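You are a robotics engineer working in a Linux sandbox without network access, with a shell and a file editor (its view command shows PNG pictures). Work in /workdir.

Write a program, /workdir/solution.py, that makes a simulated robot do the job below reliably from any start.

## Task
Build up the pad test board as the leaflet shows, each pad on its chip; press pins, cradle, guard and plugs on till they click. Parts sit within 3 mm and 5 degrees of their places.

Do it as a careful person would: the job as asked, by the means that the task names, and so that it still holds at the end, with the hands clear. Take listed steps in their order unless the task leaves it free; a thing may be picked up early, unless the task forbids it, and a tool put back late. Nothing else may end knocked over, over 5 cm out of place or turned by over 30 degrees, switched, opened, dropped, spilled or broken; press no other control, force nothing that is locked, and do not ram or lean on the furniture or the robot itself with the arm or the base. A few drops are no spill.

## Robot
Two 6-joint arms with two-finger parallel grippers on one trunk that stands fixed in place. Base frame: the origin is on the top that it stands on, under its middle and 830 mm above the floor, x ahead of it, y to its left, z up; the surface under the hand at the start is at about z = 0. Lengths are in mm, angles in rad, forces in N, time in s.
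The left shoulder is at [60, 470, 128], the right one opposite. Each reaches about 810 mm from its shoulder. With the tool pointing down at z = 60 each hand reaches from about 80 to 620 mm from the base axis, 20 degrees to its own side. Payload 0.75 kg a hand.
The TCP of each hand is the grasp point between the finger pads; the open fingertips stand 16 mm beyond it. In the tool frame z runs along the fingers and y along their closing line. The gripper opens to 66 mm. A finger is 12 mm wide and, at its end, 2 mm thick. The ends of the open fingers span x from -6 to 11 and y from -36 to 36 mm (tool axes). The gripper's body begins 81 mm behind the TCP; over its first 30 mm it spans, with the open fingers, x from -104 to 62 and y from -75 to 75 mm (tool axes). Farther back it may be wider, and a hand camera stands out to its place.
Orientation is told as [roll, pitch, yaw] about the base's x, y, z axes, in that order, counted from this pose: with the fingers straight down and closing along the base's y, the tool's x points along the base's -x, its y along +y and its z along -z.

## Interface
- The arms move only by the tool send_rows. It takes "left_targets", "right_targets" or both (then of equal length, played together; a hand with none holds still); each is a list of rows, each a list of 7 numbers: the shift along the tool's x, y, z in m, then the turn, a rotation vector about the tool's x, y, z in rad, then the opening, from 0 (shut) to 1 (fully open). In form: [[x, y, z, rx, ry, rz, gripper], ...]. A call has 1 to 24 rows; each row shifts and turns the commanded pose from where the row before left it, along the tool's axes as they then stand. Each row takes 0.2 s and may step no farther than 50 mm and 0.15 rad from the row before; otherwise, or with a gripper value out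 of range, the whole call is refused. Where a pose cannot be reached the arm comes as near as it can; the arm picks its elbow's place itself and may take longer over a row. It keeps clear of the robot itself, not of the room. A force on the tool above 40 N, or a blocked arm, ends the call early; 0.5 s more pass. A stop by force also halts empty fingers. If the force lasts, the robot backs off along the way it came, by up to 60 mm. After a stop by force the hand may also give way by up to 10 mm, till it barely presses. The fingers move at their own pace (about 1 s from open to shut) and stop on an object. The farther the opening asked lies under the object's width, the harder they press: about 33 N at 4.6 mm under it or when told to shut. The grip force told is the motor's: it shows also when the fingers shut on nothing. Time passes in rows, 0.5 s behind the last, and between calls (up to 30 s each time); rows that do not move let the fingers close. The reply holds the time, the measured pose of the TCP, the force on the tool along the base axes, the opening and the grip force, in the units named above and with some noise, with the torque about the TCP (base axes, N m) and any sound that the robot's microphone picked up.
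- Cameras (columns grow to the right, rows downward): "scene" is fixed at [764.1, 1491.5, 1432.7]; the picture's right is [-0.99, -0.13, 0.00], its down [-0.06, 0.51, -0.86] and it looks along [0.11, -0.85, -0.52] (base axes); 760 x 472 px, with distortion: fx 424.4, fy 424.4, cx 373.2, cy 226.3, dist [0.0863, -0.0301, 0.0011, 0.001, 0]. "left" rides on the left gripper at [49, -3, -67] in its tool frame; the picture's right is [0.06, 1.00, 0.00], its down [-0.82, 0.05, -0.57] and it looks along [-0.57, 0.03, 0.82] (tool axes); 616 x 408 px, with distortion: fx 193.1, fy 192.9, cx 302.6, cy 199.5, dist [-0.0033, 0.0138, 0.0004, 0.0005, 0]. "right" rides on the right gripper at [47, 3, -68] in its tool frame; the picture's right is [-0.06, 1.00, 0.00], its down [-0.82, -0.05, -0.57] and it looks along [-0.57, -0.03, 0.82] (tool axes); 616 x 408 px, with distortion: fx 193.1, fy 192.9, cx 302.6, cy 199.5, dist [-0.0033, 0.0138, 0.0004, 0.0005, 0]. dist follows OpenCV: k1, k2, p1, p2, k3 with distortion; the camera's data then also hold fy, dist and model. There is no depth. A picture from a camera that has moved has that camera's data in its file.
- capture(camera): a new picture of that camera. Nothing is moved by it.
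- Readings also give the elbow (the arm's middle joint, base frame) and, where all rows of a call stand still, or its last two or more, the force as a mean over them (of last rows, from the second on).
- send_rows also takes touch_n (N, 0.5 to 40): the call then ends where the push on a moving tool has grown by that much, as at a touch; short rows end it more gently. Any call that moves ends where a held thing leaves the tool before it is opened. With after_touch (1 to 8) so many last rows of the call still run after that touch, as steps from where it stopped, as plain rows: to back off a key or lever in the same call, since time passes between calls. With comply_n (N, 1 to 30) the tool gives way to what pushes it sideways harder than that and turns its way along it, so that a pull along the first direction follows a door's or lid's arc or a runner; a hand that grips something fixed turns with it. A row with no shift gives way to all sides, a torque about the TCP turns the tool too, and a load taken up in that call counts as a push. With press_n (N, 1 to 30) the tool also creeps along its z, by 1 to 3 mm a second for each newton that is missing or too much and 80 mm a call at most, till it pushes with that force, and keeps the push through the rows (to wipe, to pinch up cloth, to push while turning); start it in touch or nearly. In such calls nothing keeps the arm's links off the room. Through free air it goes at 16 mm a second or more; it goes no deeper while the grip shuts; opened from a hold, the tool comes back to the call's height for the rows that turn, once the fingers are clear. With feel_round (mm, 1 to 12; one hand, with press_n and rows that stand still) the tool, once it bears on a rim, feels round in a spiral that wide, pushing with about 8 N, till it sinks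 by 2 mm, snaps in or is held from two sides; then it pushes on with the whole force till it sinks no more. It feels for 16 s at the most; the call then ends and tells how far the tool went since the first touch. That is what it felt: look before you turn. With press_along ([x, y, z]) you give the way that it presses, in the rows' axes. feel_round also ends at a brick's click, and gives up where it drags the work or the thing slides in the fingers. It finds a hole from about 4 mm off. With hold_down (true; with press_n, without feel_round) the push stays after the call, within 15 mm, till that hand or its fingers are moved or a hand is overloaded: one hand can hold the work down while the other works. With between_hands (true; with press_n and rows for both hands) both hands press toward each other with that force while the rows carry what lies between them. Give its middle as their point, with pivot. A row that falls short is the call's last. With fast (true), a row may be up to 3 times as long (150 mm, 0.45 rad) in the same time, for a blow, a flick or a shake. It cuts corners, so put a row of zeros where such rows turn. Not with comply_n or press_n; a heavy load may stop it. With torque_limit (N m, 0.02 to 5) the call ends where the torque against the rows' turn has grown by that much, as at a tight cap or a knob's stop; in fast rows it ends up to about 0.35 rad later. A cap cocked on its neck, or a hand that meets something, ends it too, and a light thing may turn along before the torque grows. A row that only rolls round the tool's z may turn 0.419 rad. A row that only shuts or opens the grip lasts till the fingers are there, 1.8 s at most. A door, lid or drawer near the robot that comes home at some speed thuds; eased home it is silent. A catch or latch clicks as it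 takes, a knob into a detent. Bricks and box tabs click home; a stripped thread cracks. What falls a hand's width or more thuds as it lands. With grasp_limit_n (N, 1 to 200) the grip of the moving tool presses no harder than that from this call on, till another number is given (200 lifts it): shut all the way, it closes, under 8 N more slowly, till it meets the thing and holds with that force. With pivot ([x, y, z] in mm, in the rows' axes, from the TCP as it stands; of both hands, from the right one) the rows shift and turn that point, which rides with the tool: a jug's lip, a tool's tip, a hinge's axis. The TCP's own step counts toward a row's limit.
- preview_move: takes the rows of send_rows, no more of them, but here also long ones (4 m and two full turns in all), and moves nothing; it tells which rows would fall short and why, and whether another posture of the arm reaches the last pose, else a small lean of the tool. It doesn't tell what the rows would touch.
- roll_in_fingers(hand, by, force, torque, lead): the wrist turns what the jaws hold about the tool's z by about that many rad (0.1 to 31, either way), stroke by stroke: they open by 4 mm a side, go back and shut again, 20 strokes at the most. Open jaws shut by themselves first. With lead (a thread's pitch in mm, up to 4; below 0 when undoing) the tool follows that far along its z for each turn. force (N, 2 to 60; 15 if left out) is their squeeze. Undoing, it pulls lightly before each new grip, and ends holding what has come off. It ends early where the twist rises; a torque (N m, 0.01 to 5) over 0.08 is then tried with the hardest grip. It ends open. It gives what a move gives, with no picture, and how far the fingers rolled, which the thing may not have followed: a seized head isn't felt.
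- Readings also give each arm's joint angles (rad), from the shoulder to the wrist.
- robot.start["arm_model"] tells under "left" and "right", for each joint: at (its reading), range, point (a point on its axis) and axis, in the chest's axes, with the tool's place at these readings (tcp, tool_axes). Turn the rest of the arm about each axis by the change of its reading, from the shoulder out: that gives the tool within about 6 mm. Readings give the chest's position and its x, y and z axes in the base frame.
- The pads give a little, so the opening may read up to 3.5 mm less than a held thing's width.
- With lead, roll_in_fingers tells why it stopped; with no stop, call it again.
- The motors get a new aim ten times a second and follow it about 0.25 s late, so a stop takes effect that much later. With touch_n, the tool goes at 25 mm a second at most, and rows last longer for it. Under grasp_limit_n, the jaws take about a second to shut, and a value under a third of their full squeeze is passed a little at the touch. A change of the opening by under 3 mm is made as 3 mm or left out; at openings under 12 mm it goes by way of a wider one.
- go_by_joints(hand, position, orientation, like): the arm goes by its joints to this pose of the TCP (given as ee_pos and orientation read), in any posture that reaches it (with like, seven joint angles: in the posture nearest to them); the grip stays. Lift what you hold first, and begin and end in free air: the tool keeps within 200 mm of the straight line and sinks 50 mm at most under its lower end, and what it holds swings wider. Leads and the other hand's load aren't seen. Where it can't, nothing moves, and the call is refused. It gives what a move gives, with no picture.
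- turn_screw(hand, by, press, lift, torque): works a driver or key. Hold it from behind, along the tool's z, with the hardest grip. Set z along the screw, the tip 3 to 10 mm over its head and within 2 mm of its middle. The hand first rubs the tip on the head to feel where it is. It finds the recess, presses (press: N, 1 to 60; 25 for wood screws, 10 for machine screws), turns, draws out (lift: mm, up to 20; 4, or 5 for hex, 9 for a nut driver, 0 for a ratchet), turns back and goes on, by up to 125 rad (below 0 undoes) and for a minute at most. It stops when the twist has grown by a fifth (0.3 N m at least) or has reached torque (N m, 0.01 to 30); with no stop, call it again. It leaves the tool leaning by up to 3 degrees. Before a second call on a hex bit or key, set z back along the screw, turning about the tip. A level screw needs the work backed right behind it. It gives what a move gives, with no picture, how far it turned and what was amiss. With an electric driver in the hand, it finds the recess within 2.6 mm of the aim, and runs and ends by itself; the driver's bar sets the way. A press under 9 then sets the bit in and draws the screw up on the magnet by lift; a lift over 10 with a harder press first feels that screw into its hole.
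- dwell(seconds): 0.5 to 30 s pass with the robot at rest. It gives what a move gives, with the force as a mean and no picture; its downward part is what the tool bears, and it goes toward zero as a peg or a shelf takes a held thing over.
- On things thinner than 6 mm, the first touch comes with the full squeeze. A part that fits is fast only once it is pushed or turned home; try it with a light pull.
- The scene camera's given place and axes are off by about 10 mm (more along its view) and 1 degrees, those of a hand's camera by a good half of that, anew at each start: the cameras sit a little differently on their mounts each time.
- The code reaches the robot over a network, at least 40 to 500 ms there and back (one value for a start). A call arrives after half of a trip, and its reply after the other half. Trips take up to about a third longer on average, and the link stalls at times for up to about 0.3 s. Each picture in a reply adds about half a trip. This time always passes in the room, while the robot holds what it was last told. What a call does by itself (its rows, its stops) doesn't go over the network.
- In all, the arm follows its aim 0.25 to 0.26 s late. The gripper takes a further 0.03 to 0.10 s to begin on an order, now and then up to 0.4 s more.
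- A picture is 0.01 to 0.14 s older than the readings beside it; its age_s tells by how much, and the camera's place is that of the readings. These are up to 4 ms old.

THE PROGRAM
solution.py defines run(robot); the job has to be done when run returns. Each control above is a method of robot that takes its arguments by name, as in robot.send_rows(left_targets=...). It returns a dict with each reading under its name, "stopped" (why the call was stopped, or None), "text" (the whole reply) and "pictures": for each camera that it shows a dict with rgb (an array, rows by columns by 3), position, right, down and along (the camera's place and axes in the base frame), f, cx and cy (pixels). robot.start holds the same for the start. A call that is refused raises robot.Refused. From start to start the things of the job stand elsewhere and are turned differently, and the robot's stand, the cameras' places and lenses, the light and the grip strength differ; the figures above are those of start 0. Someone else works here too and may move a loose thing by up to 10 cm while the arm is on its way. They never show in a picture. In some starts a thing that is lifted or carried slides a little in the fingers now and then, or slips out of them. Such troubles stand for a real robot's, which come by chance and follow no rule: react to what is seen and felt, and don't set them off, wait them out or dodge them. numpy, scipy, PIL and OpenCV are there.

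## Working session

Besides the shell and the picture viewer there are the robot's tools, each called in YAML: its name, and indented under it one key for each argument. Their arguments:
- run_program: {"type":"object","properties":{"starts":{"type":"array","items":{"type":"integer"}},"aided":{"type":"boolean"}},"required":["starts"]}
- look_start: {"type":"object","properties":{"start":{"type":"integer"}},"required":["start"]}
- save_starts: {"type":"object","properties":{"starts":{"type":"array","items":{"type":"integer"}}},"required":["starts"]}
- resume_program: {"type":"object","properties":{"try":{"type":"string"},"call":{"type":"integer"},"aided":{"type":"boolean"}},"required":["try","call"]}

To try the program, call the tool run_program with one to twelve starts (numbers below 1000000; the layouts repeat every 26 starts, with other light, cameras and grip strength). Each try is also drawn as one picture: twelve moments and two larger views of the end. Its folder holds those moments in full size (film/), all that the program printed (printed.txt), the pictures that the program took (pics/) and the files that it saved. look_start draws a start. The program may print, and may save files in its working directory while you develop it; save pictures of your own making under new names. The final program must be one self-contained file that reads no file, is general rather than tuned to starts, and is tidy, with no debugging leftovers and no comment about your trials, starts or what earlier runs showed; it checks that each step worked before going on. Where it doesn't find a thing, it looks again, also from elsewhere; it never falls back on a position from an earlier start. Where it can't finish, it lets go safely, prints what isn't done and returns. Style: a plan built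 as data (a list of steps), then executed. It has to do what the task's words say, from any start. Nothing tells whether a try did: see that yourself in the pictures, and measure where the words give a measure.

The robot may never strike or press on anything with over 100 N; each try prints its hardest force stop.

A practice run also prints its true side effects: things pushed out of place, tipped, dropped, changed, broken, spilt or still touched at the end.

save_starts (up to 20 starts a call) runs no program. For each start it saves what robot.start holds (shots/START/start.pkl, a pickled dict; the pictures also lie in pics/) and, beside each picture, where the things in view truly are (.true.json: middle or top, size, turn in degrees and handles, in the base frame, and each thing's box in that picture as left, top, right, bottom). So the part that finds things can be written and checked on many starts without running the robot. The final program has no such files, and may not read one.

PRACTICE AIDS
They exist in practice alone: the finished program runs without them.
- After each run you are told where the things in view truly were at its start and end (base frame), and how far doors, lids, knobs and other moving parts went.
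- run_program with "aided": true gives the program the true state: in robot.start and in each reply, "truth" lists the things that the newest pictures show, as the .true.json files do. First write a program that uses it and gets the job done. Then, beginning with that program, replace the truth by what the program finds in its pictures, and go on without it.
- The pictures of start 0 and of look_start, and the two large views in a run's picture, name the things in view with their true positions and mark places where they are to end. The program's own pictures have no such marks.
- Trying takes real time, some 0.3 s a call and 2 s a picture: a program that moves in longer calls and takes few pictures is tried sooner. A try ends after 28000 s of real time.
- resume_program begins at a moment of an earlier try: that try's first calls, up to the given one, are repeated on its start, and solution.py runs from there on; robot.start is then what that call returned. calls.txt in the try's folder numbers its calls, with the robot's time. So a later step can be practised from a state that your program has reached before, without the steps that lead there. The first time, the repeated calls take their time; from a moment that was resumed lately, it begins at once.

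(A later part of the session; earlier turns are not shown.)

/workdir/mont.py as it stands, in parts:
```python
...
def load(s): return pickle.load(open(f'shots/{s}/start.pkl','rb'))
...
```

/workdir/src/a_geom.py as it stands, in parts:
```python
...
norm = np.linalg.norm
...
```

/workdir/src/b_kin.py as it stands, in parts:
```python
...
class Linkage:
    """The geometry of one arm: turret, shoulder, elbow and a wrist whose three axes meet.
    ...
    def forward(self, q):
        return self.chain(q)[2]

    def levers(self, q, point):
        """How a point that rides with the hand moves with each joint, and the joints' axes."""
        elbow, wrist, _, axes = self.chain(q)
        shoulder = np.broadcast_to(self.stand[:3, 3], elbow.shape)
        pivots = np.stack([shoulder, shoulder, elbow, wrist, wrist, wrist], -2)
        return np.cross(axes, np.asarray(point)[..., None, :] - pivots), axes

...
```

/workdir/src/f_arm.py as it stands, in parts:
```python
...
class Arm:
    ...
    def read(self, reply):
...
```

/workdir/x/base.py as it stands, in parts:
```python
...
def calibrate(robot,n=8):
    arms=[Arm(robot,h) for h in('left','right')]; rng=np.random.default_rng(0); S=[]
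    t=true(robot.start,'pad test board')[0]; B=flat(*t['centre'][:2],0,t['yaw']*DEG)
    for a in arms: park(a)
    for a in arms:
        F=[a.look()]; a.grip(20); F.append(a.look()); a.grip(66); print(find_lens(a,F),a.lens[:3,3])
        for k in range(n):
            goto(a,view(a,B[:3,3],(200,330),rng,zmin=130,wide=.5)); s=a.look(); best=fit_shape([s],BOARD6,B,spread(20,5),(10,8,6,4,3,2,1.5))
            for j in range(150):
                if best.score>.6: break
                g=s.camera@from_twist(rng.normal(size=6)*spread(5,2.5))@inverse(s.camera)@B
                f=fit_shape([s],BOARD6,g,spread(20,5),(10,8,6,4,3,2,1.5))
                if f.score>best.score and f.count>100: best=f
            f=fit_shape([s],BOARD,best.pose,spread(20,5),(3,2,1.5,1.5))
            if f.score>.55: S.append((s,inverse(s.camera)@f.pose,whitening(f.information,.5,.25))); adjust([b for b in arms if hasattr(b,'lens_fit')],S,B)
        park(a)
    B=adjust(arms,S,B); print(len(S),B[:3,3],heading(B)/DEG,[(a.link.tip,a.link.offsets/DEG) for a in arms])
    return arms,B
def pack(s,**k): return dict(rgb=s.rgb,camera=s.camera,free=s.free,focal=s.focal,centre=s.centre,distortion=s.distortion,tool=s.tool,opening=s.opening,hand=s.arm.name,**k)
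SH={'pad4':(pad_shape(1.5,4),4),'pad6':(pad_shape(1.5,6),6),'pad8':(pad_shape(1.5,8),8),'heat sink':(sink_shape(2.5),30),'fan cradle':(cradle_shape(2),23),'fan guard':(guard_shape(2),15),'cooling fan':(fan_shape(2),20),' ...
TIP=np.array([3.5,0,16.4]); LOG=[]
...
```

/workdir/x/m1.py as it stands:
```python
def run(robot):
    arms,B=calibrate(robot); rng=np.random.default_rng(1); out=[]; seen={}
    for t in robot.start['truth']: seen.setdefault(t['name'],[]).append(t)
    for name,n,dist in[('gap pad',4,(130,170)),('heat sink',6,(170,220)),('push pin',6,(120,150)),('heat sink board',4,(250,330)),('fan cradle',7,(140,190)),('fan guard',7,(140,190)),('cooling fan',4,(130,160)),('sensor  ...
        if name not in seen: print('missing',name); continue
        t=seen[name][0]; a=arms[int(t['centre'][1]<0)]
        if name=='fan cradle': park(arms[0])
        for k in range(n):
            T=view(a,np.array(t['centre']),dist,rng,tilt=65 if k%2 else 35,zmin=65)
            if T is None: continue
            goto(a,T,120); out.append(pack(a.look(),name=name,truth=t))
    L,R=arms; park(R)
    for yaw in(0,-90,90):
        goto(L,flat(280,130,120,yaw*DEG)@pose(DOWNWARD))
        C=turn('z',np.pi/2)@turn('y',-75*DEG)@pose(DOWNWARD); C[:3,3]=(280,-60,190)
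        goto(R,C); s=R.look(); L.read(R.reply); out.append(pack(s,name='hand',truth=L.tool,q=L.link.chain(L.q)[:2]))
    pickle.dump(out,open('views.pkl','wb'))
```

```bash
cd /workdir && cat > t21.py <<'EOF'
from devlib import *
np.set_printoptions(linewidth=250,suppress=True,precision=2)
L,t=pickle.load(open('runs/016_start2/log.pkl','rb')); K=Linkage.__new__(Linkage); K.__dict__.update(t); G={}
for i,aim,q,F,M,T in L:
    lv,ax=K.levers(q,K.forward(q)[:3,3]); G.setdefault(i,[]).append(np.r_[(aim-q)*1000,-(lv@F/1000+ax@M),F,T[:3,3]])
for i,g in G.items():
    g=np.array(g); print(i,len(g)); print(g[[0,1,3,min(5,len(g)-1),-1]].round(1))
for j in range(6):
    x=np.concatenate([np.array(g)[1:,j]-np.array(g)[1:,j].mean() for g in G.values()]); y=np.concatenate([np.array(g)[1:,6+j]-np.array(g)[1:,6+j].mean() for g in G.values()])
    print(j,'kp',x@y/(x@x)*1000,y@y/(x@y)*1000,x.std())
EOF
python t21.py
```

```text
0 4
[[   4.1  -24.    -8.3    3.6   -8.1   -0.7    0.5   -0.3    1.3    0.2    0.7   -0.     5.1   -1.2   -1.5  391.4 -440.1   19.2]
 [   3.7  -11.7   -5.4    5.3   -6.9   -3.1    0.1    1.4    2.2    0.     0.5    0.     4.3    0.     3.7  394.  -439.8   18.9]
 [   4.3    8.7   -1.9    6.4  -25.7   -4.3    0.4    8.2    4.     0.    -1.6    0.    -3.8   -1.9   28.4  393.9 -439.7   18.5]
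 [   4.3    8.7   -1.9    6.4  -25.7   -4.3    0.4    8.2    4.     0.    -1.6    0.    -3.8   -1.9   28.4  393.9 -439.7   18.5]
 [   4.3    8.7   -1.9    6.4  -25.7   -4.3    0.4    8.2    4.     0.    -1.6    0.    -3.8   -1.9   28.4  393.9 -439.7   18.5]]
4 12
[[ -4.8 -10.7 -12.5   0.4   2.6  -4.9  -0.3   3.4   3.5  -0.2   1.5  -0.1   4.3   6.1   4.8 422.6 -58.3  20.6]
 [ -4.7  -5.8 -11.8   1.4   3.9  -5.3   0.1   3.7   3.7   0.1   1.7  -0.    5.1   5.8   4.9 423.3 -57.8  18.5]
 [ -4.7   3.8  -4.    1.6 -10.1  -4.3  -0.    9.3   7.   -0.4   1.5   0.    6.7   7.6  16.2 423.5 -57.5  18. ]
 [  5.5  14.8 -24.8  -1.6  -4.8   7.6   0.6   2.4  -4.3   0.4  -5.    0.1 -15.9 -20.4   9.1 425.  -55.3  17.9]
 [ -0.3  27.2  -7.6  -8.5 -12.8   1.1   0.4  12.5   6.5  -0.4  -0.5   0.    0.9  -0.3  24.  424.4 -56.8  17.7]]
16 4
[[ -2.8  12.5 -14.2   1.6 -12.1  -9.3  -1.4   4.5  -2.7   0.3  -3.3   0.  -15.7 -13.4  12.7 420.7 -68.8  16.5]
 [ -1.6  19.9 -11.3   1.4 -17.4  -6.3   0.4   8.    0.6  -0.2  -2.5   0.   -9.8 -12.9  18.8 421.3 -68.1  16.3]
 [  0.3  32.4  -8.4  -0.8 -22.1  -5.1   0.8  10.8   1.8  -0.4  -2.8   0.  -10.7 -15.   24.4 422.7 -66.9  16.2]
 [  0.3  32.4  -8.4  -0.8 -22.1  -5.1   0.8  10.8   1.8  -0.4  -2.8   0.  -10.7 -15.   24.4 422.7 -66.9  16.2]
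 [  0.3  32.4  -8.4  -0.8 -22.1  -5.1   0.8  10.8   1.8  -0.4  -2.8   0.  -10.7 -15.   24.4 422.7 -66.9  16.2]]
20 12
[[   1.2   -2.7   -1.9   -3.6   -8.3  -13.     0.7    2.4    2.7   -0.4    0.2    0.     2.9   -2.5    7.2  414.9 -468.8   85.9]
 [   1.7    6.     2.3   -4.3  -12.4  -21.2    0.8    4.9    4.2   -0.6    0.1   -0.1    2.    -2.4   14.4  415.9 -468.9   85.2]
 [   6.3   21.3    7.    -5.4  -12.5  -21.     1.2    8.2    6.1   -0.4   -0.1   -0.1    0.1   -3.4   23.9  418.1 -470.8   83.8]
 [  17.2   13.9   14.4   -2.4   -5.3   -0.9    3.6    8.1    9.6   -0.3    2.     0.3   10.1  -11.2   22.6  421.1 -468.4   82.5]
 [  13.1   29.    14.8   -2.9  -18.   -39.6    3.4   11.9    9.6   -0.7    0.6   -0.2    1.8   -8.7   33.8  419.9 -473.6   76.6]]
32 1Traceback (most recent call last):
  File "/workdir/t21.py", line 7, in <module>
    g=np.array(g); print(i,len(g)); print(g[[0,1,3,min(5,len(g)-1),-1]].round(1))
                                          ~^^^^^^^^^^^^^^^^^^^^^^^^^^^^
IndexError: index 1 is out of bounds for axis 0 with size 1
```

```bash
cd /workdir && sed -i 's/^for i,g in G.items():/G={i:g for i,g in G.items() if len(g)>3}\nfor i,g in []:/' t21.py && python t21.py; python - <<'EOF'
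import pickle,numpy as np
exec(open('/workdir/t21.py').read().split('for i,g in []')[0])
print(np.array(G[4]).round(1)[:,:15])
EOF
```

```text
0 kp 160.9692465607006 264.41311002219214 4.835243712093035
1 kp 125.69445421985753 676.0626672767003 8.782497995018495
2 kp 445.3715711974271 490.80673877498816 7.750039426062537
3 kp 26.053752427371645 419.96451914798195 3.624858479660446
4 kp 125.64726346235757 794.7300907851629 6.823014326844482
5 kp 12.29096752586024 14.894280881996037 8.23407294663449
[[ -4.8 -10.7 -12.5   0.4   2.6  -4.9  -0.3   3.4   3.5  -0.2   1.5  -0.1   4.3   6.1   4.8]
 [ -4.7  -5.8 -11.8   1.4   3.9  -5.3   0.1   3.7   3.7   0.1   1.7  -0.    5.1   5.8   4.9]
 [ -5.   -1.2  -8.3   2.   -1.4  -5.5  -0.3   7.5   6.6  -0.4   2.1  -0.    8.1  10.   12.1]
 [ -4.7   3.8  -4.    1.6 -10.1  -4.3  -0.    9.3   7.   -0.4   1.5   0.    6.7   7.6  16.2]
 [-12.3  14.6 -25.   -7.7  -1.8  -1.8  -2.2   3.2  -3.8  -0.3  -4.8   0.  -20.2 -17.2  10.1]
 [  5.5  14.8 -24.8  -1.6  -4.8   7.6   0.6   2.4  -4.3   0.4  -5.    0.1 -15.9 -20.4   9.1]
 [  7.   -1.7   6.1   1.   12.4   2.7   1.6   8.3  10.4   0.1   5.2   0.   19.8  18.3  10.3]
 [ -9.6  -0.5   3.9  -8.7  15.   -6.3  -0.8   8.7  10.8  -0.8   5.3  -0.   16.8  21.5  10.9]
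 [  0.6  13.2 -21.9  -9.9  12.4   4.5  -0.3   2.1  -2.4  -0.   -2.9   0.  -11.3 -12.    6.5]
 [  0.3  17.2 -15.6  -9.6   2.1   3.9   0.    6.8   2.7  -0.2  -1.    0.   -2.4  -2.9  13.8]
 [ -0.1  23.6 -14.1  -9.   -2.9   2.7   0.    9.3   4.3  -0.3  -0.9   0.   -1.3  -1.8  18.5]
 [ -0.3  27.2  -7.6  -8.5 -12.8   1.1   0.4  12.5   6.5  -0.4  -0.5   0.    0.9  -0.3  24. ]]
```

```bash
cd /workdir
cat > t22.py <<'EOF'
from devlib import *
for s in(0,1,2,4,5,32,7,8,9,10,11,12):
    L=pickle.load(open(f'runs/007_start{s}/log.pkl','rb')); T=[]
    for tr in [L[0]['truth']]+[l[3].get('truth') or [] for l in L[1:]]:
        for t in tr:
            if not any(u['name']==t['name'] and norm(np.subtract(u['centre'],t['centre']))<6 for u in T): T.append(t)
    T.sort(key=lambda t:t['name']); ab={'cooling fan':'F','fan board':'FT','fan cradle':'C','fan guard':'G','gap pad':'p','heat sink':'S','heat sink board':'ST','pad test board':'B','push pin':'i','sensor plug':'g','test board leaflet':'L','table sign':'s'}
    print(s,' '.join(f"{ab.get(t['name'],t['name'])}({t['centre'][0]:.0f},{t['centre'][1]:.0f}"+(f",{t['centre'][2]:.0f},t{t['tilt']})" if ab.get(t['name']) in('i','g') else f",y{t['yaw']:.0f}"+(f",t{t['tilt']})" if t['tilt'] else ')')) for t in T if t['name']!='gap pad' and t['name'] in ab))
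print({t['name']:t['size'] for t in T})
EOF
python t22.py
```

```text
0 F(269,30,y14) F(45,150,y79) FT(190,122,y139) C(276,121,y139) G(165,245,y159) S(564,-242,y135) ST(573,-233,y135) B(446,-15,y18) i(702,-262,14,t114) i(488,-246,14,t83) i(427,-240,14,t112) i(563,-349,32,t0) g(346,126,14,t90) g(119,200,14,t90) g(199,99,14,t90) L(199,-270,y146)
1 F(288,86,y-114) F(366,-38,y83) FT(304,50,y143) C(389,55,y143) G(229,156,y-136) S(662,-309,y134) ST(671,-301,y134) B(474,-150,y-118) i(803,-321,14,t82) i(642,-458,6,t83) i(559,-427,6,t82) i(619,-135,6,t82) g(320,-79,14,t90) g(328,155,14,t90) g(432,101,9,t99) L(214,-274,y144)
2 F(272,-194,y172) F(328,-131,y-58) FT(260,-245,y-90) C(178,-151,y41) G(265,-380,y25,t10) S(277,273,y-90) ST(265,273,y-90) B(240,20,y-90) i(302,125,6,t83) i(363,414,6,t83) i(153,184,12,t75) i(186,177,14,t83) g(190,-327,14,t90) g(259,-275,14,t90) g(65,-228,7,t90) s(470,-550,y-176) L(523,110,y-90)
4 F(582,274,y45) F(642,334,y45) FT(626,287,y45) C(685,206,y83) G(754,348,y-176,t9) S(267,-77,y44) ST(275,-85,y44) B(486,101,y-62) i(354,-154,14,t83) i(186,-229,6,t82) i(217,91,6,t82) i(168,-96,14,t83) g(647,396,14,t90) g(680,427,7,t90) g(507,292,14,t90) L(242,278,y33)
5 F(576,269,y126) F(496,153,y-147) FT(561,231,y46) C(590,118,y134) G(733,234,y80,t10) S(169,-140,y48) ST(178,-147,y48) B(417,-17,y59) i(212,-21,12,t105) i(55,-193,13,t76) i(100,-217,14,t82) i(6,-94,6,t82) g(432,171,14,t127) g(588,351,14,t90) g(643,261,14,t90) s(622,580,y-41) L(217,274,y42)
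32 F(194,-91,y110,t16) F(101,150,y-140,t17) FT(209,60,y135) C(228,49,y155) G(209,198,y79) S(579,-302,y140) ST(587,-293,y140) B(424,-102,y132) i(567,-435,8,t95) i(691,-345,14,t83) i(478,-375,7,t91) i(497,-392,6,t83) g(259,148,14,t90) g(310,-46,6,t90) g(301,134,9,t99) L(210,-301,y134)
7 F(345,-109,y75,t18) F(378,-357,y-90,t19) FT(260,-245,y-90) C(189,-185,y6) G(141,-283,y-84,t13) S(272,270,y-90) ST(260,270,y-90) B(243,40,y-18) i(272,418,6,t83) i(255,156,14,t82) i(393,358,6,t83) i(142,267,8,t95) g(199,-305,14,t90) g(319,-179,14,t90) g(326,-394,6,t90) s(470,-550,y-176) L(513,46,y-95)
8 F(307,-3,y-171) F(232,76,y135) C(129,87,y130,t7) G(335,113,y16) S(645,-325,y133) B(461,-136,y111) i(594,-496,6,t82) i(587,-340,14,t83) i(521,-291,14,t83) i(638,-473,9,t96) g(361,49,14,t90) g(274,198,14,t90) g(128,145,6,t90) L(239,-320,y152)
9 F(704,245,y-1) F(665,400,y-91) C(619,202,y45) G(750,335,y28) S(253,-69,y45) B(472,71,y-21) i(262,92,6,t83) i(265,17,14,t83) i(200,-161,14,t83) i(301,58,9,t95) g(597,309,14,t90) g(685,148,6,t90) g(506,341,6,t90)
10 F(678,358,y171,t16) F(436,260,y134) FT(556,291,y42) C(529,151,y-86) G(664,232,y132,t9) S(187,-79,y46) ST(196,-87,y46) B(400,74,y143) i(149,-214,8,t95) i(8,-118,6,t82) i(56,-57,8,t95) i(174,43,14,t83) g(470,221,14,t90) g(587,444,14,t90) g(627,388,14,t90) s(622,651,y-41) L(158,253,y39)
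11 F(443,153,y-165) F(581,339,y-69) FT(555,216,y45) C(579,73,y-98,t8) G(721,210,y53,t9) S(204,-154,y12) B(357,33,y140) i(248,-85,14,t83) i(90,-227,9,t96) i(212,-75,32,t0) i(174,-108,14,t83) g(492,131,14,t90) g(389,245,6,t90) g(635,268,14,t90) L(191,257,y38)
12 F(202,67,y-156) F(87,210,y-173,t13) C(308,98,y133) G(237,-34,y-76,t7) S(559,-251,y138) B(419,-54,y-132) i(731,-198,6,t82) i(516,-127,13,t108) i(688,-133,6,t82) i(429,-210,6,t83) g(377,146,6,t90) g(81,128,14,t90) g(267,61,14,t90)
{'cooling fan': [40.0, 40.0, 20.0], 'fan cradle': [97.0, 57.0, 23.0], 'fan guard': [92.0, 48.0, 15.0], 'gap pad': [24.0, 24.0, 8.0], 'heat sink': [164.0, 56.0, 30.0], 'pad test board': [200.0, 116.0, 44.0], 'push pin': [14.0, 14.0, 42.0], 'sensor plug': [13.0, 13.0, 32.0]}
```

```bash
cd /workdir; ls; ls src x runs; cat build.sh; cat src/a_geom.py src/b_kin.py
```

```text
build.sh
cal2.py
dev.py
devlib.py
e1.py
e2.py
e3.py
e4.py
e5.py
lay.py
lib0.py
mont.py
pics
runs
shots
show.py
solution.py
src
start0
t1.py
t10.py
t11.py
t12.py
t13.py
t14.py
t15.py
t16.py
t17.py
t18.py
t19.py
t2.py
t20.py
t21.py
t22.py
t2b.py
t3.py
t4.py
t5.py
t6.py
t7.py
t8.py
t9.py
v
vw.py
x
runs:
002_start1
004_start2
005_start2
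006_start0
006_start1
007_start0
007_start1
007_start10
007_start11
007_start12
007_start2
007_start32
007_start4
007_start5
007_start7
007_start8
007_start9
008_start19
008_start2
008_start7
009_start2
009_start7
010_start2
010_start7
011_start2
012_start2
013_start2
014_start2
015_start2
016_start2

src:
a_geom.py
b_kin.py
c_shape.py
d_shot.py
e_parts.py
f_arm.py
g_calib.py

x:
base.py
j1.py
j2.py
k1.py
m1.py
m2.py
m3.py
m4.py
#!/bin/sh
# build.sh [extra.py ...] : src/* (+ extras) -> solution.py
cat /workdir/src/*.py "$@" > /workdir/solution.py
python -c "import ast;ast.parse(open('/workdir/solution.py').read())"
import copy
from collections import namedtuple

import cv2
import numpy as np
from scipy import ndimage
from scipy.optimize import least_squares
from scipy.spatial.transform import Rotation

# ---------------------------------------------------------------- geometry
# Lengths are in mm. A pose is a 4 x 4 matrix, a twist is a shift and a rotation vector.

UP = np.array([0.0, 0.0, 1.0])
DOWNWARD = np.diag([-1.0, 1.0, -1.0])
DEG = np.pi / 180
norm = np.linalg.norm


def unit(v):
    return v / np.maximum(norm(v, axis=-1, keepdims=True), 1e-12)


def pose(rotation=np.eye(3), position=(0, 0, 0)):
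    result = np.eye(4)
    result[:3, :3], result[:3, 3] = rotation, position
    return result


def shift(x=0.0, y=0.0, z=0.0):
    return pose(position=(x, y, z))


def rotvec(vector):
    return cv2.Rodrigues(np.array(vector, float))[0]


def turn(axis, angle):
    return pose(rotvec(np.eye(3)["xyz".index(axis)] * angle))


def inverse(t):
    return pose(t[:3, :3].T, -t[:3, :3].T @ t[:3, 3])


def from_twist(twist):
    return pose(rotvec(twist[3:6]), twist[:3])


def to_twist(t):
    return np.concatenate([t[..., :3, 3], Rotation.from_matrix(t[..., :3, :3]).as_rotvec()], -1)


def apply(t, points):
    return np.asarray(points, float) @ t[:3, :3].T + t[:3, 3]


def heading(t):
    return np.arctan2(t[1, 0], t[0, 0])


def flat(x, y, z, yaw):
    return shift(x, y, z) @ turn("z", yaw)


def wrap(angle):
    return (angle + np.pi) % (2 * np.pi) - np.pi


def spread(millimetres, degrees):
    """Standard deviations of a twist; each argument is one number or one for each axis."""
    return np.r_[np.ones(3) * millimetres, np.ones(3) * degrees * DEG]


def between(start, end, pace):
    """Poses on the straight way from start to end, without the first."""
    rotation = to_twist(inverse(start) @ end)[3:]
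    way = end[:3, 3] - start[:3, 3]
    count = int(max(norm(way) / pace, norm(rotation) * 250 / pace)) + 1
    return np.array([pose(start[:3, :3] @ rotvec(rotation * share), start[:3, 3] + way * share)
                     for share in np.arange(1, count + 1) / count])


# ---------------------------------------------------------------- arm kinematics

JOINTS = [0, 1, 3, 4, 5, 6]


def spin(axis, angles):
    """Rotation matrices about the y or z axis for an array of angles."""
    cos, sin = np.cos(angles), np.sin(angles)
    result = np.zeros(np.shape(angles) + (3, 3))
    i, j, k = (0, 1, 2) if axis == "z" else (2, 0, 1)
    result[..., i, i], result[..., j, j], result[..., k, k] = cos, cos, 1
    result[..., j, i], result[..., i, j] = sin, -sin
    return result


class Linkage:
    """The geometry of one arm: turret, shoulder, elbow and a wrist whose three axes meet.

    Joint angles are those that the motors read; stand, offsets and tip tell how the real arm differs."""

    def __init__(self, model, chest):
        points, angles = np.array(model["point"]), np.array(model["at"])
        self.side = np.sign(model["axis"][0][2])
        self.stand = shift(*points[1][:2], points[1, 2] + chest[2])
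        self.limits = np.array(model["range"])[JOINTS]
        self.upper, self.fore = norm(points[3] - points[1]), norm(points[5] - points[3])
        self.hand = norm(np.array(model["tcp"]) - points[5]) * UP
        self.offsets, self.tip = np.zeros(6), np.zeros(3)
        outward = (np.cos(angles[0]), self.side * np.sin(angles[0]), 0)
        self.crook = np.arctan2((points[3] - points[1]) @ outward, points[3, 2] - points[1, 2]) - angles[1]

    def chain(self, q):
        """Elbow, wrist, tool pose and the six joint axes for joint angles q (..., 6)."""
        q = q + self.offsets
        turret = self.stand[:3, :3] @ spin("z", self.side * q[..., 0])
        elbow = self.stand[:3, 3] + self.upper * (turret @ spin("y", q[..., 1] + self.crook))[..., 2]
        fore = turret @ spin("y", q[..., 1] + q[..., 2]) @ spin("z", self.side * q[..., 3])
        wrist = elbow + self.fore * fore[..., 2]
        tool = np.zeros(q.shape[:-1] + (4, 4))
        tool[..., :3, :3] = fore @ spin("y", q[..., 4]) @ spin("z", self.side * q[..., 5])
        tool[..., :3, 3], tool[..., 3, 3] = wrist + tool[..., :3, :3] @ (self.hand + self.tip), 1
        axes = [self.side * turret[..., 2], turret[..., 1], turret[..., 1],
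                self.side * fore[..., 2], fore[..., 1], self.side * tool[..., :3, 2]]
        return elbow, wrist, tool, np.stack(axes, -2)

    def forward(self, q):
        return self.chain(q)[2]

    def levers(self, q, point):
        """How a point that rides with the hand moves with each joint, and the joints' axes."""
        elbow, wrist, _, axes = self.chain(q)
        shoulder = np.broadcast_to(self.stand[:3, 3], elbow.shape)
        pivots = np.stack([shoulder, shoulder, elbow, wrist, wrist, wrist], -2)
        return np.cross(axes, np.asarray(point)[..., None, :] - pivots), axes

    def solve(self, tool):
        """Joint angles (elbow up, wrist bent forward) for tool poses, and the wrist's distance."""
        tool = inverse(self.stand) @ tool
        reach = tool[..., :3, 3] - tool[..., :3, :3] @ (self.hand + self.tip)
        distance, outward = norm(reach, axis=-1), norm(reach[..., :2], axis=-1)
        azimuth = np.arctan2(reach[..., 1], reach[..., 0])
        cosine = (distance ** 2 - self.upper ** 2 - self.fore ** 2) / (2 * self.upper * self.fore)
        bend = np.arccos(np.clip(cosine, -1, 1))
        lean = np.arctan2(outward, reach[..., 2])
        lean = lean - np.arctan2(self.fore * np.sin(bend), self.upper + self.fore * np.cos(bend))
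        rest = np.swapaxes(spin("z", azimuth) @ spin("y", lean + bend), -1, -2) @ tool[..., :3, :3]
        q = np.stack([self.side * azimuth, lean - self.crook, bend + self.crook,
                      self.side * np.arctan2(rest[..., 1, 2], rest[..., 0, 2]),
                      np.arccos(np.clip(rest[..., 2, 2], -1, 1)),
                      self.side * np.arctan2(rest[..., 2, 1], -rest[..., 2, 0])], -1)
        return q - self.offsets, distance
```

```bash
cd /workdir; cat src/c_shape.py src/d_shot.py src/e_parts.py
```

```text
# ---------------------------------------------------------------- shapes

class Shape:
    """A part: boxes and upright rods that hide what lies behind them, and edges that show."""

    def __init__(self, pitch):
        self.pitch = pitch
        self.boxes, self.rods, self.sides = np.zeros((0, 2, 3)), np.zeros((0, 5)), []
        self.points, self.tangents = np.zeros((0, 3)), np.zeros((0, 3))

    def _add(self, points, tangents):
        self.points = np.vstack([self.points, points])
        self.tangents = np.vstack([self.tangents, tangents])
        return self

    def _along(self, a, b):
        a, b = np.array(a, float), np.array(b, float)
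        count = max(1, int(norm(b - a) / self.pitch))
        share = (np.arange(count)[:, None] + 0.7) / (count + 0.4)
        return a + share * (b - a), np.tile(unit(b - a), (count, 1))

    def line(self, a, b):
        return self._add(*self._along(a, b))

    def frame(self, x, y, length, width, z):
        corners = [(x + i * length / 2, y + j * width / 2, z)
                   for i, j in ((-1, -1), (1, -1), (1, 1), (-1, 1))]
        for k in range(4):
            self.line(corners[k - 1], corners[k])
        return self

    def ring(self, x, y, diameter, z):
        count = max(10, int(np.pi * diameter / self.pitch))
        angle = np.arange(count) * 2 * np.pi / count
        radial = np.c_[np.cos(angle), np.sin(angle), 0 * angle]
        return self._add(radial * diameter / 2 + (x, y, z), np.cross(UP, radial))

    def box(self, x, y, length, width, bottom, top, edges="top foot corners"):
        solid = [(x - length / 2, y - width / 2, bottom), (x + length / 2, y + width / 2, top)]
        self.boxes = np.vstack([self.boxes, [solid]])
        if "top" in edges:
            self.frame(x, y, length, width, top)
        if "foot" in edges:
            self.frame(x, y, length, width, bottom)
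        if "corners" in edges:
            for i in (x - length / 2, x + length / 2):
                for j in (y - width / 2, y + width / 2):
                    self.line((i, j, bottom), (i, j, top))
        return self

    def rod(self, x, y, diameter, bottom, top, edges="top foot sides"):
        self.rods = np.vstack([self.rods, (x, y, diameter / 2, bottom, top)])
        if "top" in edges:
            self.ring(x, y, diameter, top)
        if "foot" in edges:
            self.ring(x, y, diameter, bottom)
        if "sides" in edges:
            self.sides.append((self._along((x, y, bottom), (x, y, top))[0], diameter / 2))
        return self

    def hides(self, eye, points, slack=0.25):
        """Which of the points lie behind a solid, seen from eye (both in the part's frame)."""
        rays = points - eye
        rays = np.where(np.abs(rays) < 1e-9, 1e-9, rays)[:, None]
        low = (self.boxes[:, 0] + slack - eye) / rays
        high = (self.boxes[:, 1] - slack - eye) / rays
        enter, leave = np.minimum(low, high).max(2), np.maximum(low, high).min(2)
        hidden = ((enter < leave) & (enter < 1) & (leave > 0)).any(1)
        offset = eye[:2] - self.rods[:, :2]
        a, b = (rays[..., :2] ** 2).sum(2), (rays[..., :2] * offset).sum(2)
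        square = b * b - a * ((offset ** 2).sum(1) - (self.rods[:, 2] - slack) ** 2)
        root = np.sqrt(np.maximum(square, 0))
        low = (self.rods[:, 3] + slack - eye[2]) / rays[..., 2]
        high = (self.rods[:, 4] - slack - eye[2]) / rays[..., 2]
        enter = np.maximum((-b - root) / a, np.minimum(low, high))
        leave = np.minimum((-b + root) / a, np.maximum(low, high))
        return hidden | ((square > 0) & (enter < leave) & (enter < 1) & (leave > 0)).any(1)

    def edges(self, eye):
        """All edge points and their directions, with the rods' outlines as seen from eye."""
        points, tangents = [self.points], [self.tangents]
        for axis, radius in self.sides:
            toward = (eye - axis[0]) * (1, 1, 0)
            cosine = min(radius / max(norm(toward), 1e-6), 1.0)
            toward = unit(toward)
            for sign in (-1, 1):
                radial = cosine * toward + sign * np.sqrt(1 - cosine ** 2) * np.cross(UP, toward)
                points.append(axis + radius * radial)
                tangents.append(np.tile(sign * UP, (len(axis), 1)))
        return np.vstack(points), np.vstack(tangents)

    def outline(self, eye):
        points, tangents = self.edges(eye)
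        seen = ~self.hides(eye, points)
        return points[seen], tangents[seen]


# ---------------------------------------------------------------- pictures

Fit = namedtuple("Fit", "pose score count information")
FINGER_RIM = np.array([(-18.1, 4.6, -30), (-1.4, 0, 16.4), (8.4, 0, 16.4), (8.4, 2, 16.4),
                       (13.6, 13.7, -10), (21, 24, -27)])


def camera_pose(picture):
    u, _, v = np.linalg.svd(np.array([picture["right"], picture["down"], picture["along"]]).T)
    return pose(u @ v, picture["position"])


class Shot:
    """One picture of a hand camera, with the arm's joint readings and opening at that moment."""

    def __init__(self, picture, arm, q):
        self.rgb = np.ascontiguousarray(picture["rgb"])
        self.arm, self.q, self.opening = arm, q, arm.opening
        self.focal = np.array([picture["f"], picture.get("fy", picture["f"])])
        self.centre = np.array([picture["cx"], picture["cy"]])
        self.distortion = np.array(picture.get("dist", np.zeros(5)), float)
        self.smooth = cv2.GaussianBlur(self.rgb.astype(np.float32), (0, 0), 0.6)
        self.blockers = []
        self.refresh()

    def refresh(self):
        """Place the camera and mask the fingers, by what is now known about the arm."""
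        self.tool = self.arm.link.forward(self.q)
        self.camera = self.tool @ self.arm.lens
        covered = np.zeros(self.rgb.shape[:2], np.uint8)
        for side in (-1, 1):
            corners = (FINGER_RIM + (0, self.opening / 2, 0)) * (1, side, 1)
            rim = self.pixels(apply(inverse(self.arm.lens), corners))
            rim = np.vstack([rim[0] + 900 * unit(rim[0] - rim[1]), rim, rim[-1] + (900 * side, 0)])
            cv2.fillPoly(covered, [np.rint(np.vstack([rim, (900 * side, 2000)])).astype(np.int32)], 1)
        self.free = cv2.dilate(covered, np.ones((7, 7), np.uint8)) == 0

    def pixels(self, points):
        """Where points given in the camera's frame show."""
        k1, k2, p1, p2 = self.distortion[:4]
        depth = np.maximum(points[..., 2], 1e-3)
        x, y = np.clip(points[..., 0] / depth, -3, 3), np.clip(points[..., 1] / depth, -3, 3)
        r2 = x * x + y * y
        gain = 1 + k1 * r2 + k2 * r2 * r2
        bent = np.stack([x * gain + 2 * p1 * x * y + p2 * (r2 + 2 * x * x),
                         y * gain + p1 * (r2 + 2 * y * y) + 2 * p2 * x * y], -1)
        return bent * self.focal + self.centre

    def project(self, points):
        return self.pixels(apply(inverse(self.camera), points))

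    def rays(self, pixels):
        """The directions, in the camera's frame, in which pixels look."""
        pixels = np.asarray(pixels, float)
        rays = np.concatenate([(pixels - self.centre) / self.focal, pixels[..., :1] * 0 + 1], -1)
        for _ in range(12):
            rays[..., :2] += 0.8 * (pixels - self.pixels(rays)) / self.focal
        return rays

    def shows(self, pixels, margin=3):
        height, width = self.free.shape
        column, row = np.rint(pixels[..., 0]).astype(int), np.rint(pixels[..., 1]).astype(int)
        inside = (column >= margin) & (column < width - margin)
        inside &= (row >= margin) & (row < height - margin)
        return inside & self.free[np.clip(row, 0, height - 1), np.clip(column, 0, width - 1)]

    @staticmethod
    def sample(image, pixels):
        grid = pixels.astype(np.float32).reshape(-1, pixels.shape[-2], 2)
        values = cv2.remap(image, grid, None, cv2.INTER_LINEAR, borderMode=cv2.BORDER_REPLICATE)
        return values.reshape(pixels.shape[:-1] + image.shape[2:])

    def normals(self, to_camera, points, tangents):
        pixels = self.pixels(apply(to_camera, points))
        along = unit(self.pixels(apply(to_camera, points + 0.1 * tangents)) - pixels)
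        return pixels, np.stack([-along[..., 1], along[..., 0]], -1)

    def outline(self, shape, where):
        """The edge points of a part at this pose that the picture can show, and their directions."""
        to_camera = inverse(self.camera) @ where
        points, tangents = shape.outline(inverse(to_camera)[:3, 3])
        seen = self.shows(self.pixels(apply(to_camera, points)))
        for other, place in self.blockers:
            back = inverse(place)
            seen &= ~other.hides(apply(back, self.camera[:3, 3]), apply(back @ where, points), -0.7)
        return points[seen], tangents[seen]

    def crossings(self, pixels, normals, reach):
        """For each pixel: how far along its normal the nearest clear edge lies, and how clear."""
        steps = np.arange(-reach - 1.5, reach + 1.6, 0.5)
        line = pixels[:, None] + normals[:, None] * steps[:, None]
        beside = normals[:, None, ::-1] * (1, -1)
        profile = sum(self.sample(self.smooth, line + k * beside) for k in (-1, 0, 1)) / 3
        slope = norm(profile[:, 3:] - profile[:, :-3], axis=2) / 2.6
        level = (profile[:, 3:] + profile[:, :-3])[:, 1:-1].mean(2) / 2 + 25
        steps = steps[:-3] + 0.75
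        before, middle, after = slope[:, :-2], slope[:, 1:-1], slope[:, 2:]
        peak = (middle >= before) & (middle > after)
        strength = peak * middle / level
        merit = np.minimum(strength, 0.25) ** 0.7 * np.exp(-0.7 * (steps[1:-1] / reach) ** 2)
        index = np.arange(len(pixels)), merit.argmax(1)
        bend = np.maximum(2 * middle[index] - before[index] - after[index], 1e-6)
        offset = steps[1:-1][index[1]] + 0.25 * np.clip((after[index] - before[index]) / bend, -1, 1)
        return offset, strength[index]


def fit_shape(shots, shape, guess, sigma, reaches=(6, 4, 2.5, 1.5), start=None):
    """The pose near guess (sigma: how near, as a twist) where the shape's edges meet the pictures'."""
    where = guess if start is None else start
    nudges = [from_twist(step) for step in np.diag([0.01] * 3 + [1e-4] * 3)]
    prior = np.diag(1 / np.square(sigma))
    for reach in reaches:
        slopes, offsets, clear = [], [], []
        for shot in shots:
            points, tangents = shot.outline(shape or shot.only, where)
            if len(points) < 3:
                continue
            to_camera = inverse(shot.camera) @ where
            pixels, normals = shot.normals(to_camera, points, tangents)
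            offset, strength = shot.crossings(pixels, normals, reach)
            moved = [((shot.pixels(apply(to_camera @ nudge, points)) - pixels) * normals).sum(1)
                     for nudge in nudges]
            slopes.append(np.array(moved).T / ([0.01] * 3 + [1e-4] * 3))
            offsets.append(offset)
            clear.append(np.clip((strength - 0.015) / 0.05, 0, 1))
        if not slopes:
            return Fit(where, 0.0, 0, np.zeros((6, 6)))
        slope, offset, clear = np.vstack(slopes), np.concatenate(offsets), np.concatenate(clear)
        drift, step = to_twist(inverse(guess) @ where), np.zeros(6)
        for scale in (1.0, 0.6, 0.4, 0.3, 0.3):
            miss = offset - slope @ step
            weight = clear / (1 + (miss / max(scale * reach, 0.6)) ** 2) ** 2
            information = slope.T @ (slope * weight[:, None])
            step = np.linalg.solve(information + prior, slope.T @ (weight * offset) - prior @ drift)
        where = where @ from_twist(step)
    agree = clear * np.exp(-0.5 * ((offset - slope @ step) / 0.7) ** 2)
    return Fit(where, float(agree.mean()), len(agree), information)


# ---------------------------------------------------------------- the parts

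def finger_shape(opening):
    shape = Shape(1.2)
    for side in (-1, 1):
        near, far, root, back, shoulder = (np.array(
            [(8.35, -0.1, 16.35), (-1.37, -0.1, 16.38), (-18.1, 4.6, -30), (8.35, 2.04, 16.35),
             (13.6, 13.7, -10)]) + (0, opening / 2, 0)) * (1, side, 1)
        shape.line(near, far).line(far, root).line(back, shoulder)
    return shape


def board_shape(pitch):
    shape = Shape(pitch).box(0, 0, 198.5, 114.3, 0, 17.7, "top").frame(0, 0, 180, 100, 19.6)
    for x, top in ((-36, 25.6), (0, 27.6), (36, 23.6)):
        shape.box(x, 12, 26, 26, 19.6, top, "top")
    for side in (-1, 1):
        for y in (-6, 30):
            shape.rod(side * 66, y, 10.5, 19.6, 31.1, "top sides").ring(side * 66, y, 4.2, 31.1)
        shape.rod(side * 74, 12, 5.9, 19.6, 40, "sides")
    for x in (-40, 0, 40):
        shape.rod(x, -39, 16, 19.6, 31.7).ring(x, -39, 4.4, 31.7)
    return shape


def pad_shape(pitch, thickness):
    return Shape(pitch).box(0, 0, 23.6, 23.6, 0.15, thickness - 0.15)


def sink_shape(pitch):
    shape = Shape(pitch).box(0, 0, 163.6, 55.6, 0, 6, "top foot")
    for y in range(-24, 25, 6):
        shape.box(0, y, 89.6, 2.1, 6, 30, "top corners" if abs(y) == 24 else "top")
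    for side in (-1, 1):
        shape.ring(side * 74, 0, 6.8, 6).ring(side * 66, -18, 5.2, 6).ring(side * 66, 18, 5.2, 6)
    return shape


def cradle_shape(pitch):
    shape = Shape(pitch).frame(0, 0, 97, 57, 23).box(0, 0, 97, 57, 0, 15, "foot")
    for side in (-1, 1):
        shape.frame(side * 22, 0, 41.5, 41.5, 23).frame(side * 22, 0, 41.5, 41.5, 15)
        shape.ring(side * 22, 0, 34, 15)
        shape.box(0, side * 24.6, 97, 7.8, 0, 23, "").box(side * 45.6, 0, 5.8, 57, 0, 23, "")
        shape.line((48.5, side * 28.5, 0), (48.5, side * 28.5, 23))
        shape.line((-48.5, side * 28.5, 0), (-48.5, side * 28.5, 23))
    return shape.box(0, 0, 2.5, 57, 0, 23, "")


def guard_shape(pitch):
    shape = Shape(pitch).box(0, 0, 92.6, 48.3, 0.3, 15).frame(0, 0, 86.5, 42.5, 15)
    for bar in range(-5, 6):
        for side in (-1.2, 1.2):
            shape.line((bar * 7.22 + side, -21, 15), (bar * 7.22 + side, 21, 15))
    return shape


def fan_shape(pitch):
    return Shape(pitch).box(0, 0, 39.5, 39.5, 0.3, 19.8).ring(0, 0, 36.4, 19.8).ring(0, 0, 14.6, 20)


def pin_shape(pitch):
    shape = Shape(pitch).rod(0, 0, 13.6, 30.2, 41.8).rod(0, 0, 8.6, 17.4, 30.2, "sides")
    return shape.rod(0, 0, 9.7, 15, 17.4).rod(0, 0, 3.6, 2, 15, "sides")


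def plug_shape(pitch):
    return Shape(pitch).rod(0, 0, 12.6, 10.2, 31.7).rod(0, 0, 3.8, 1.5, 10.2, "sides")
```

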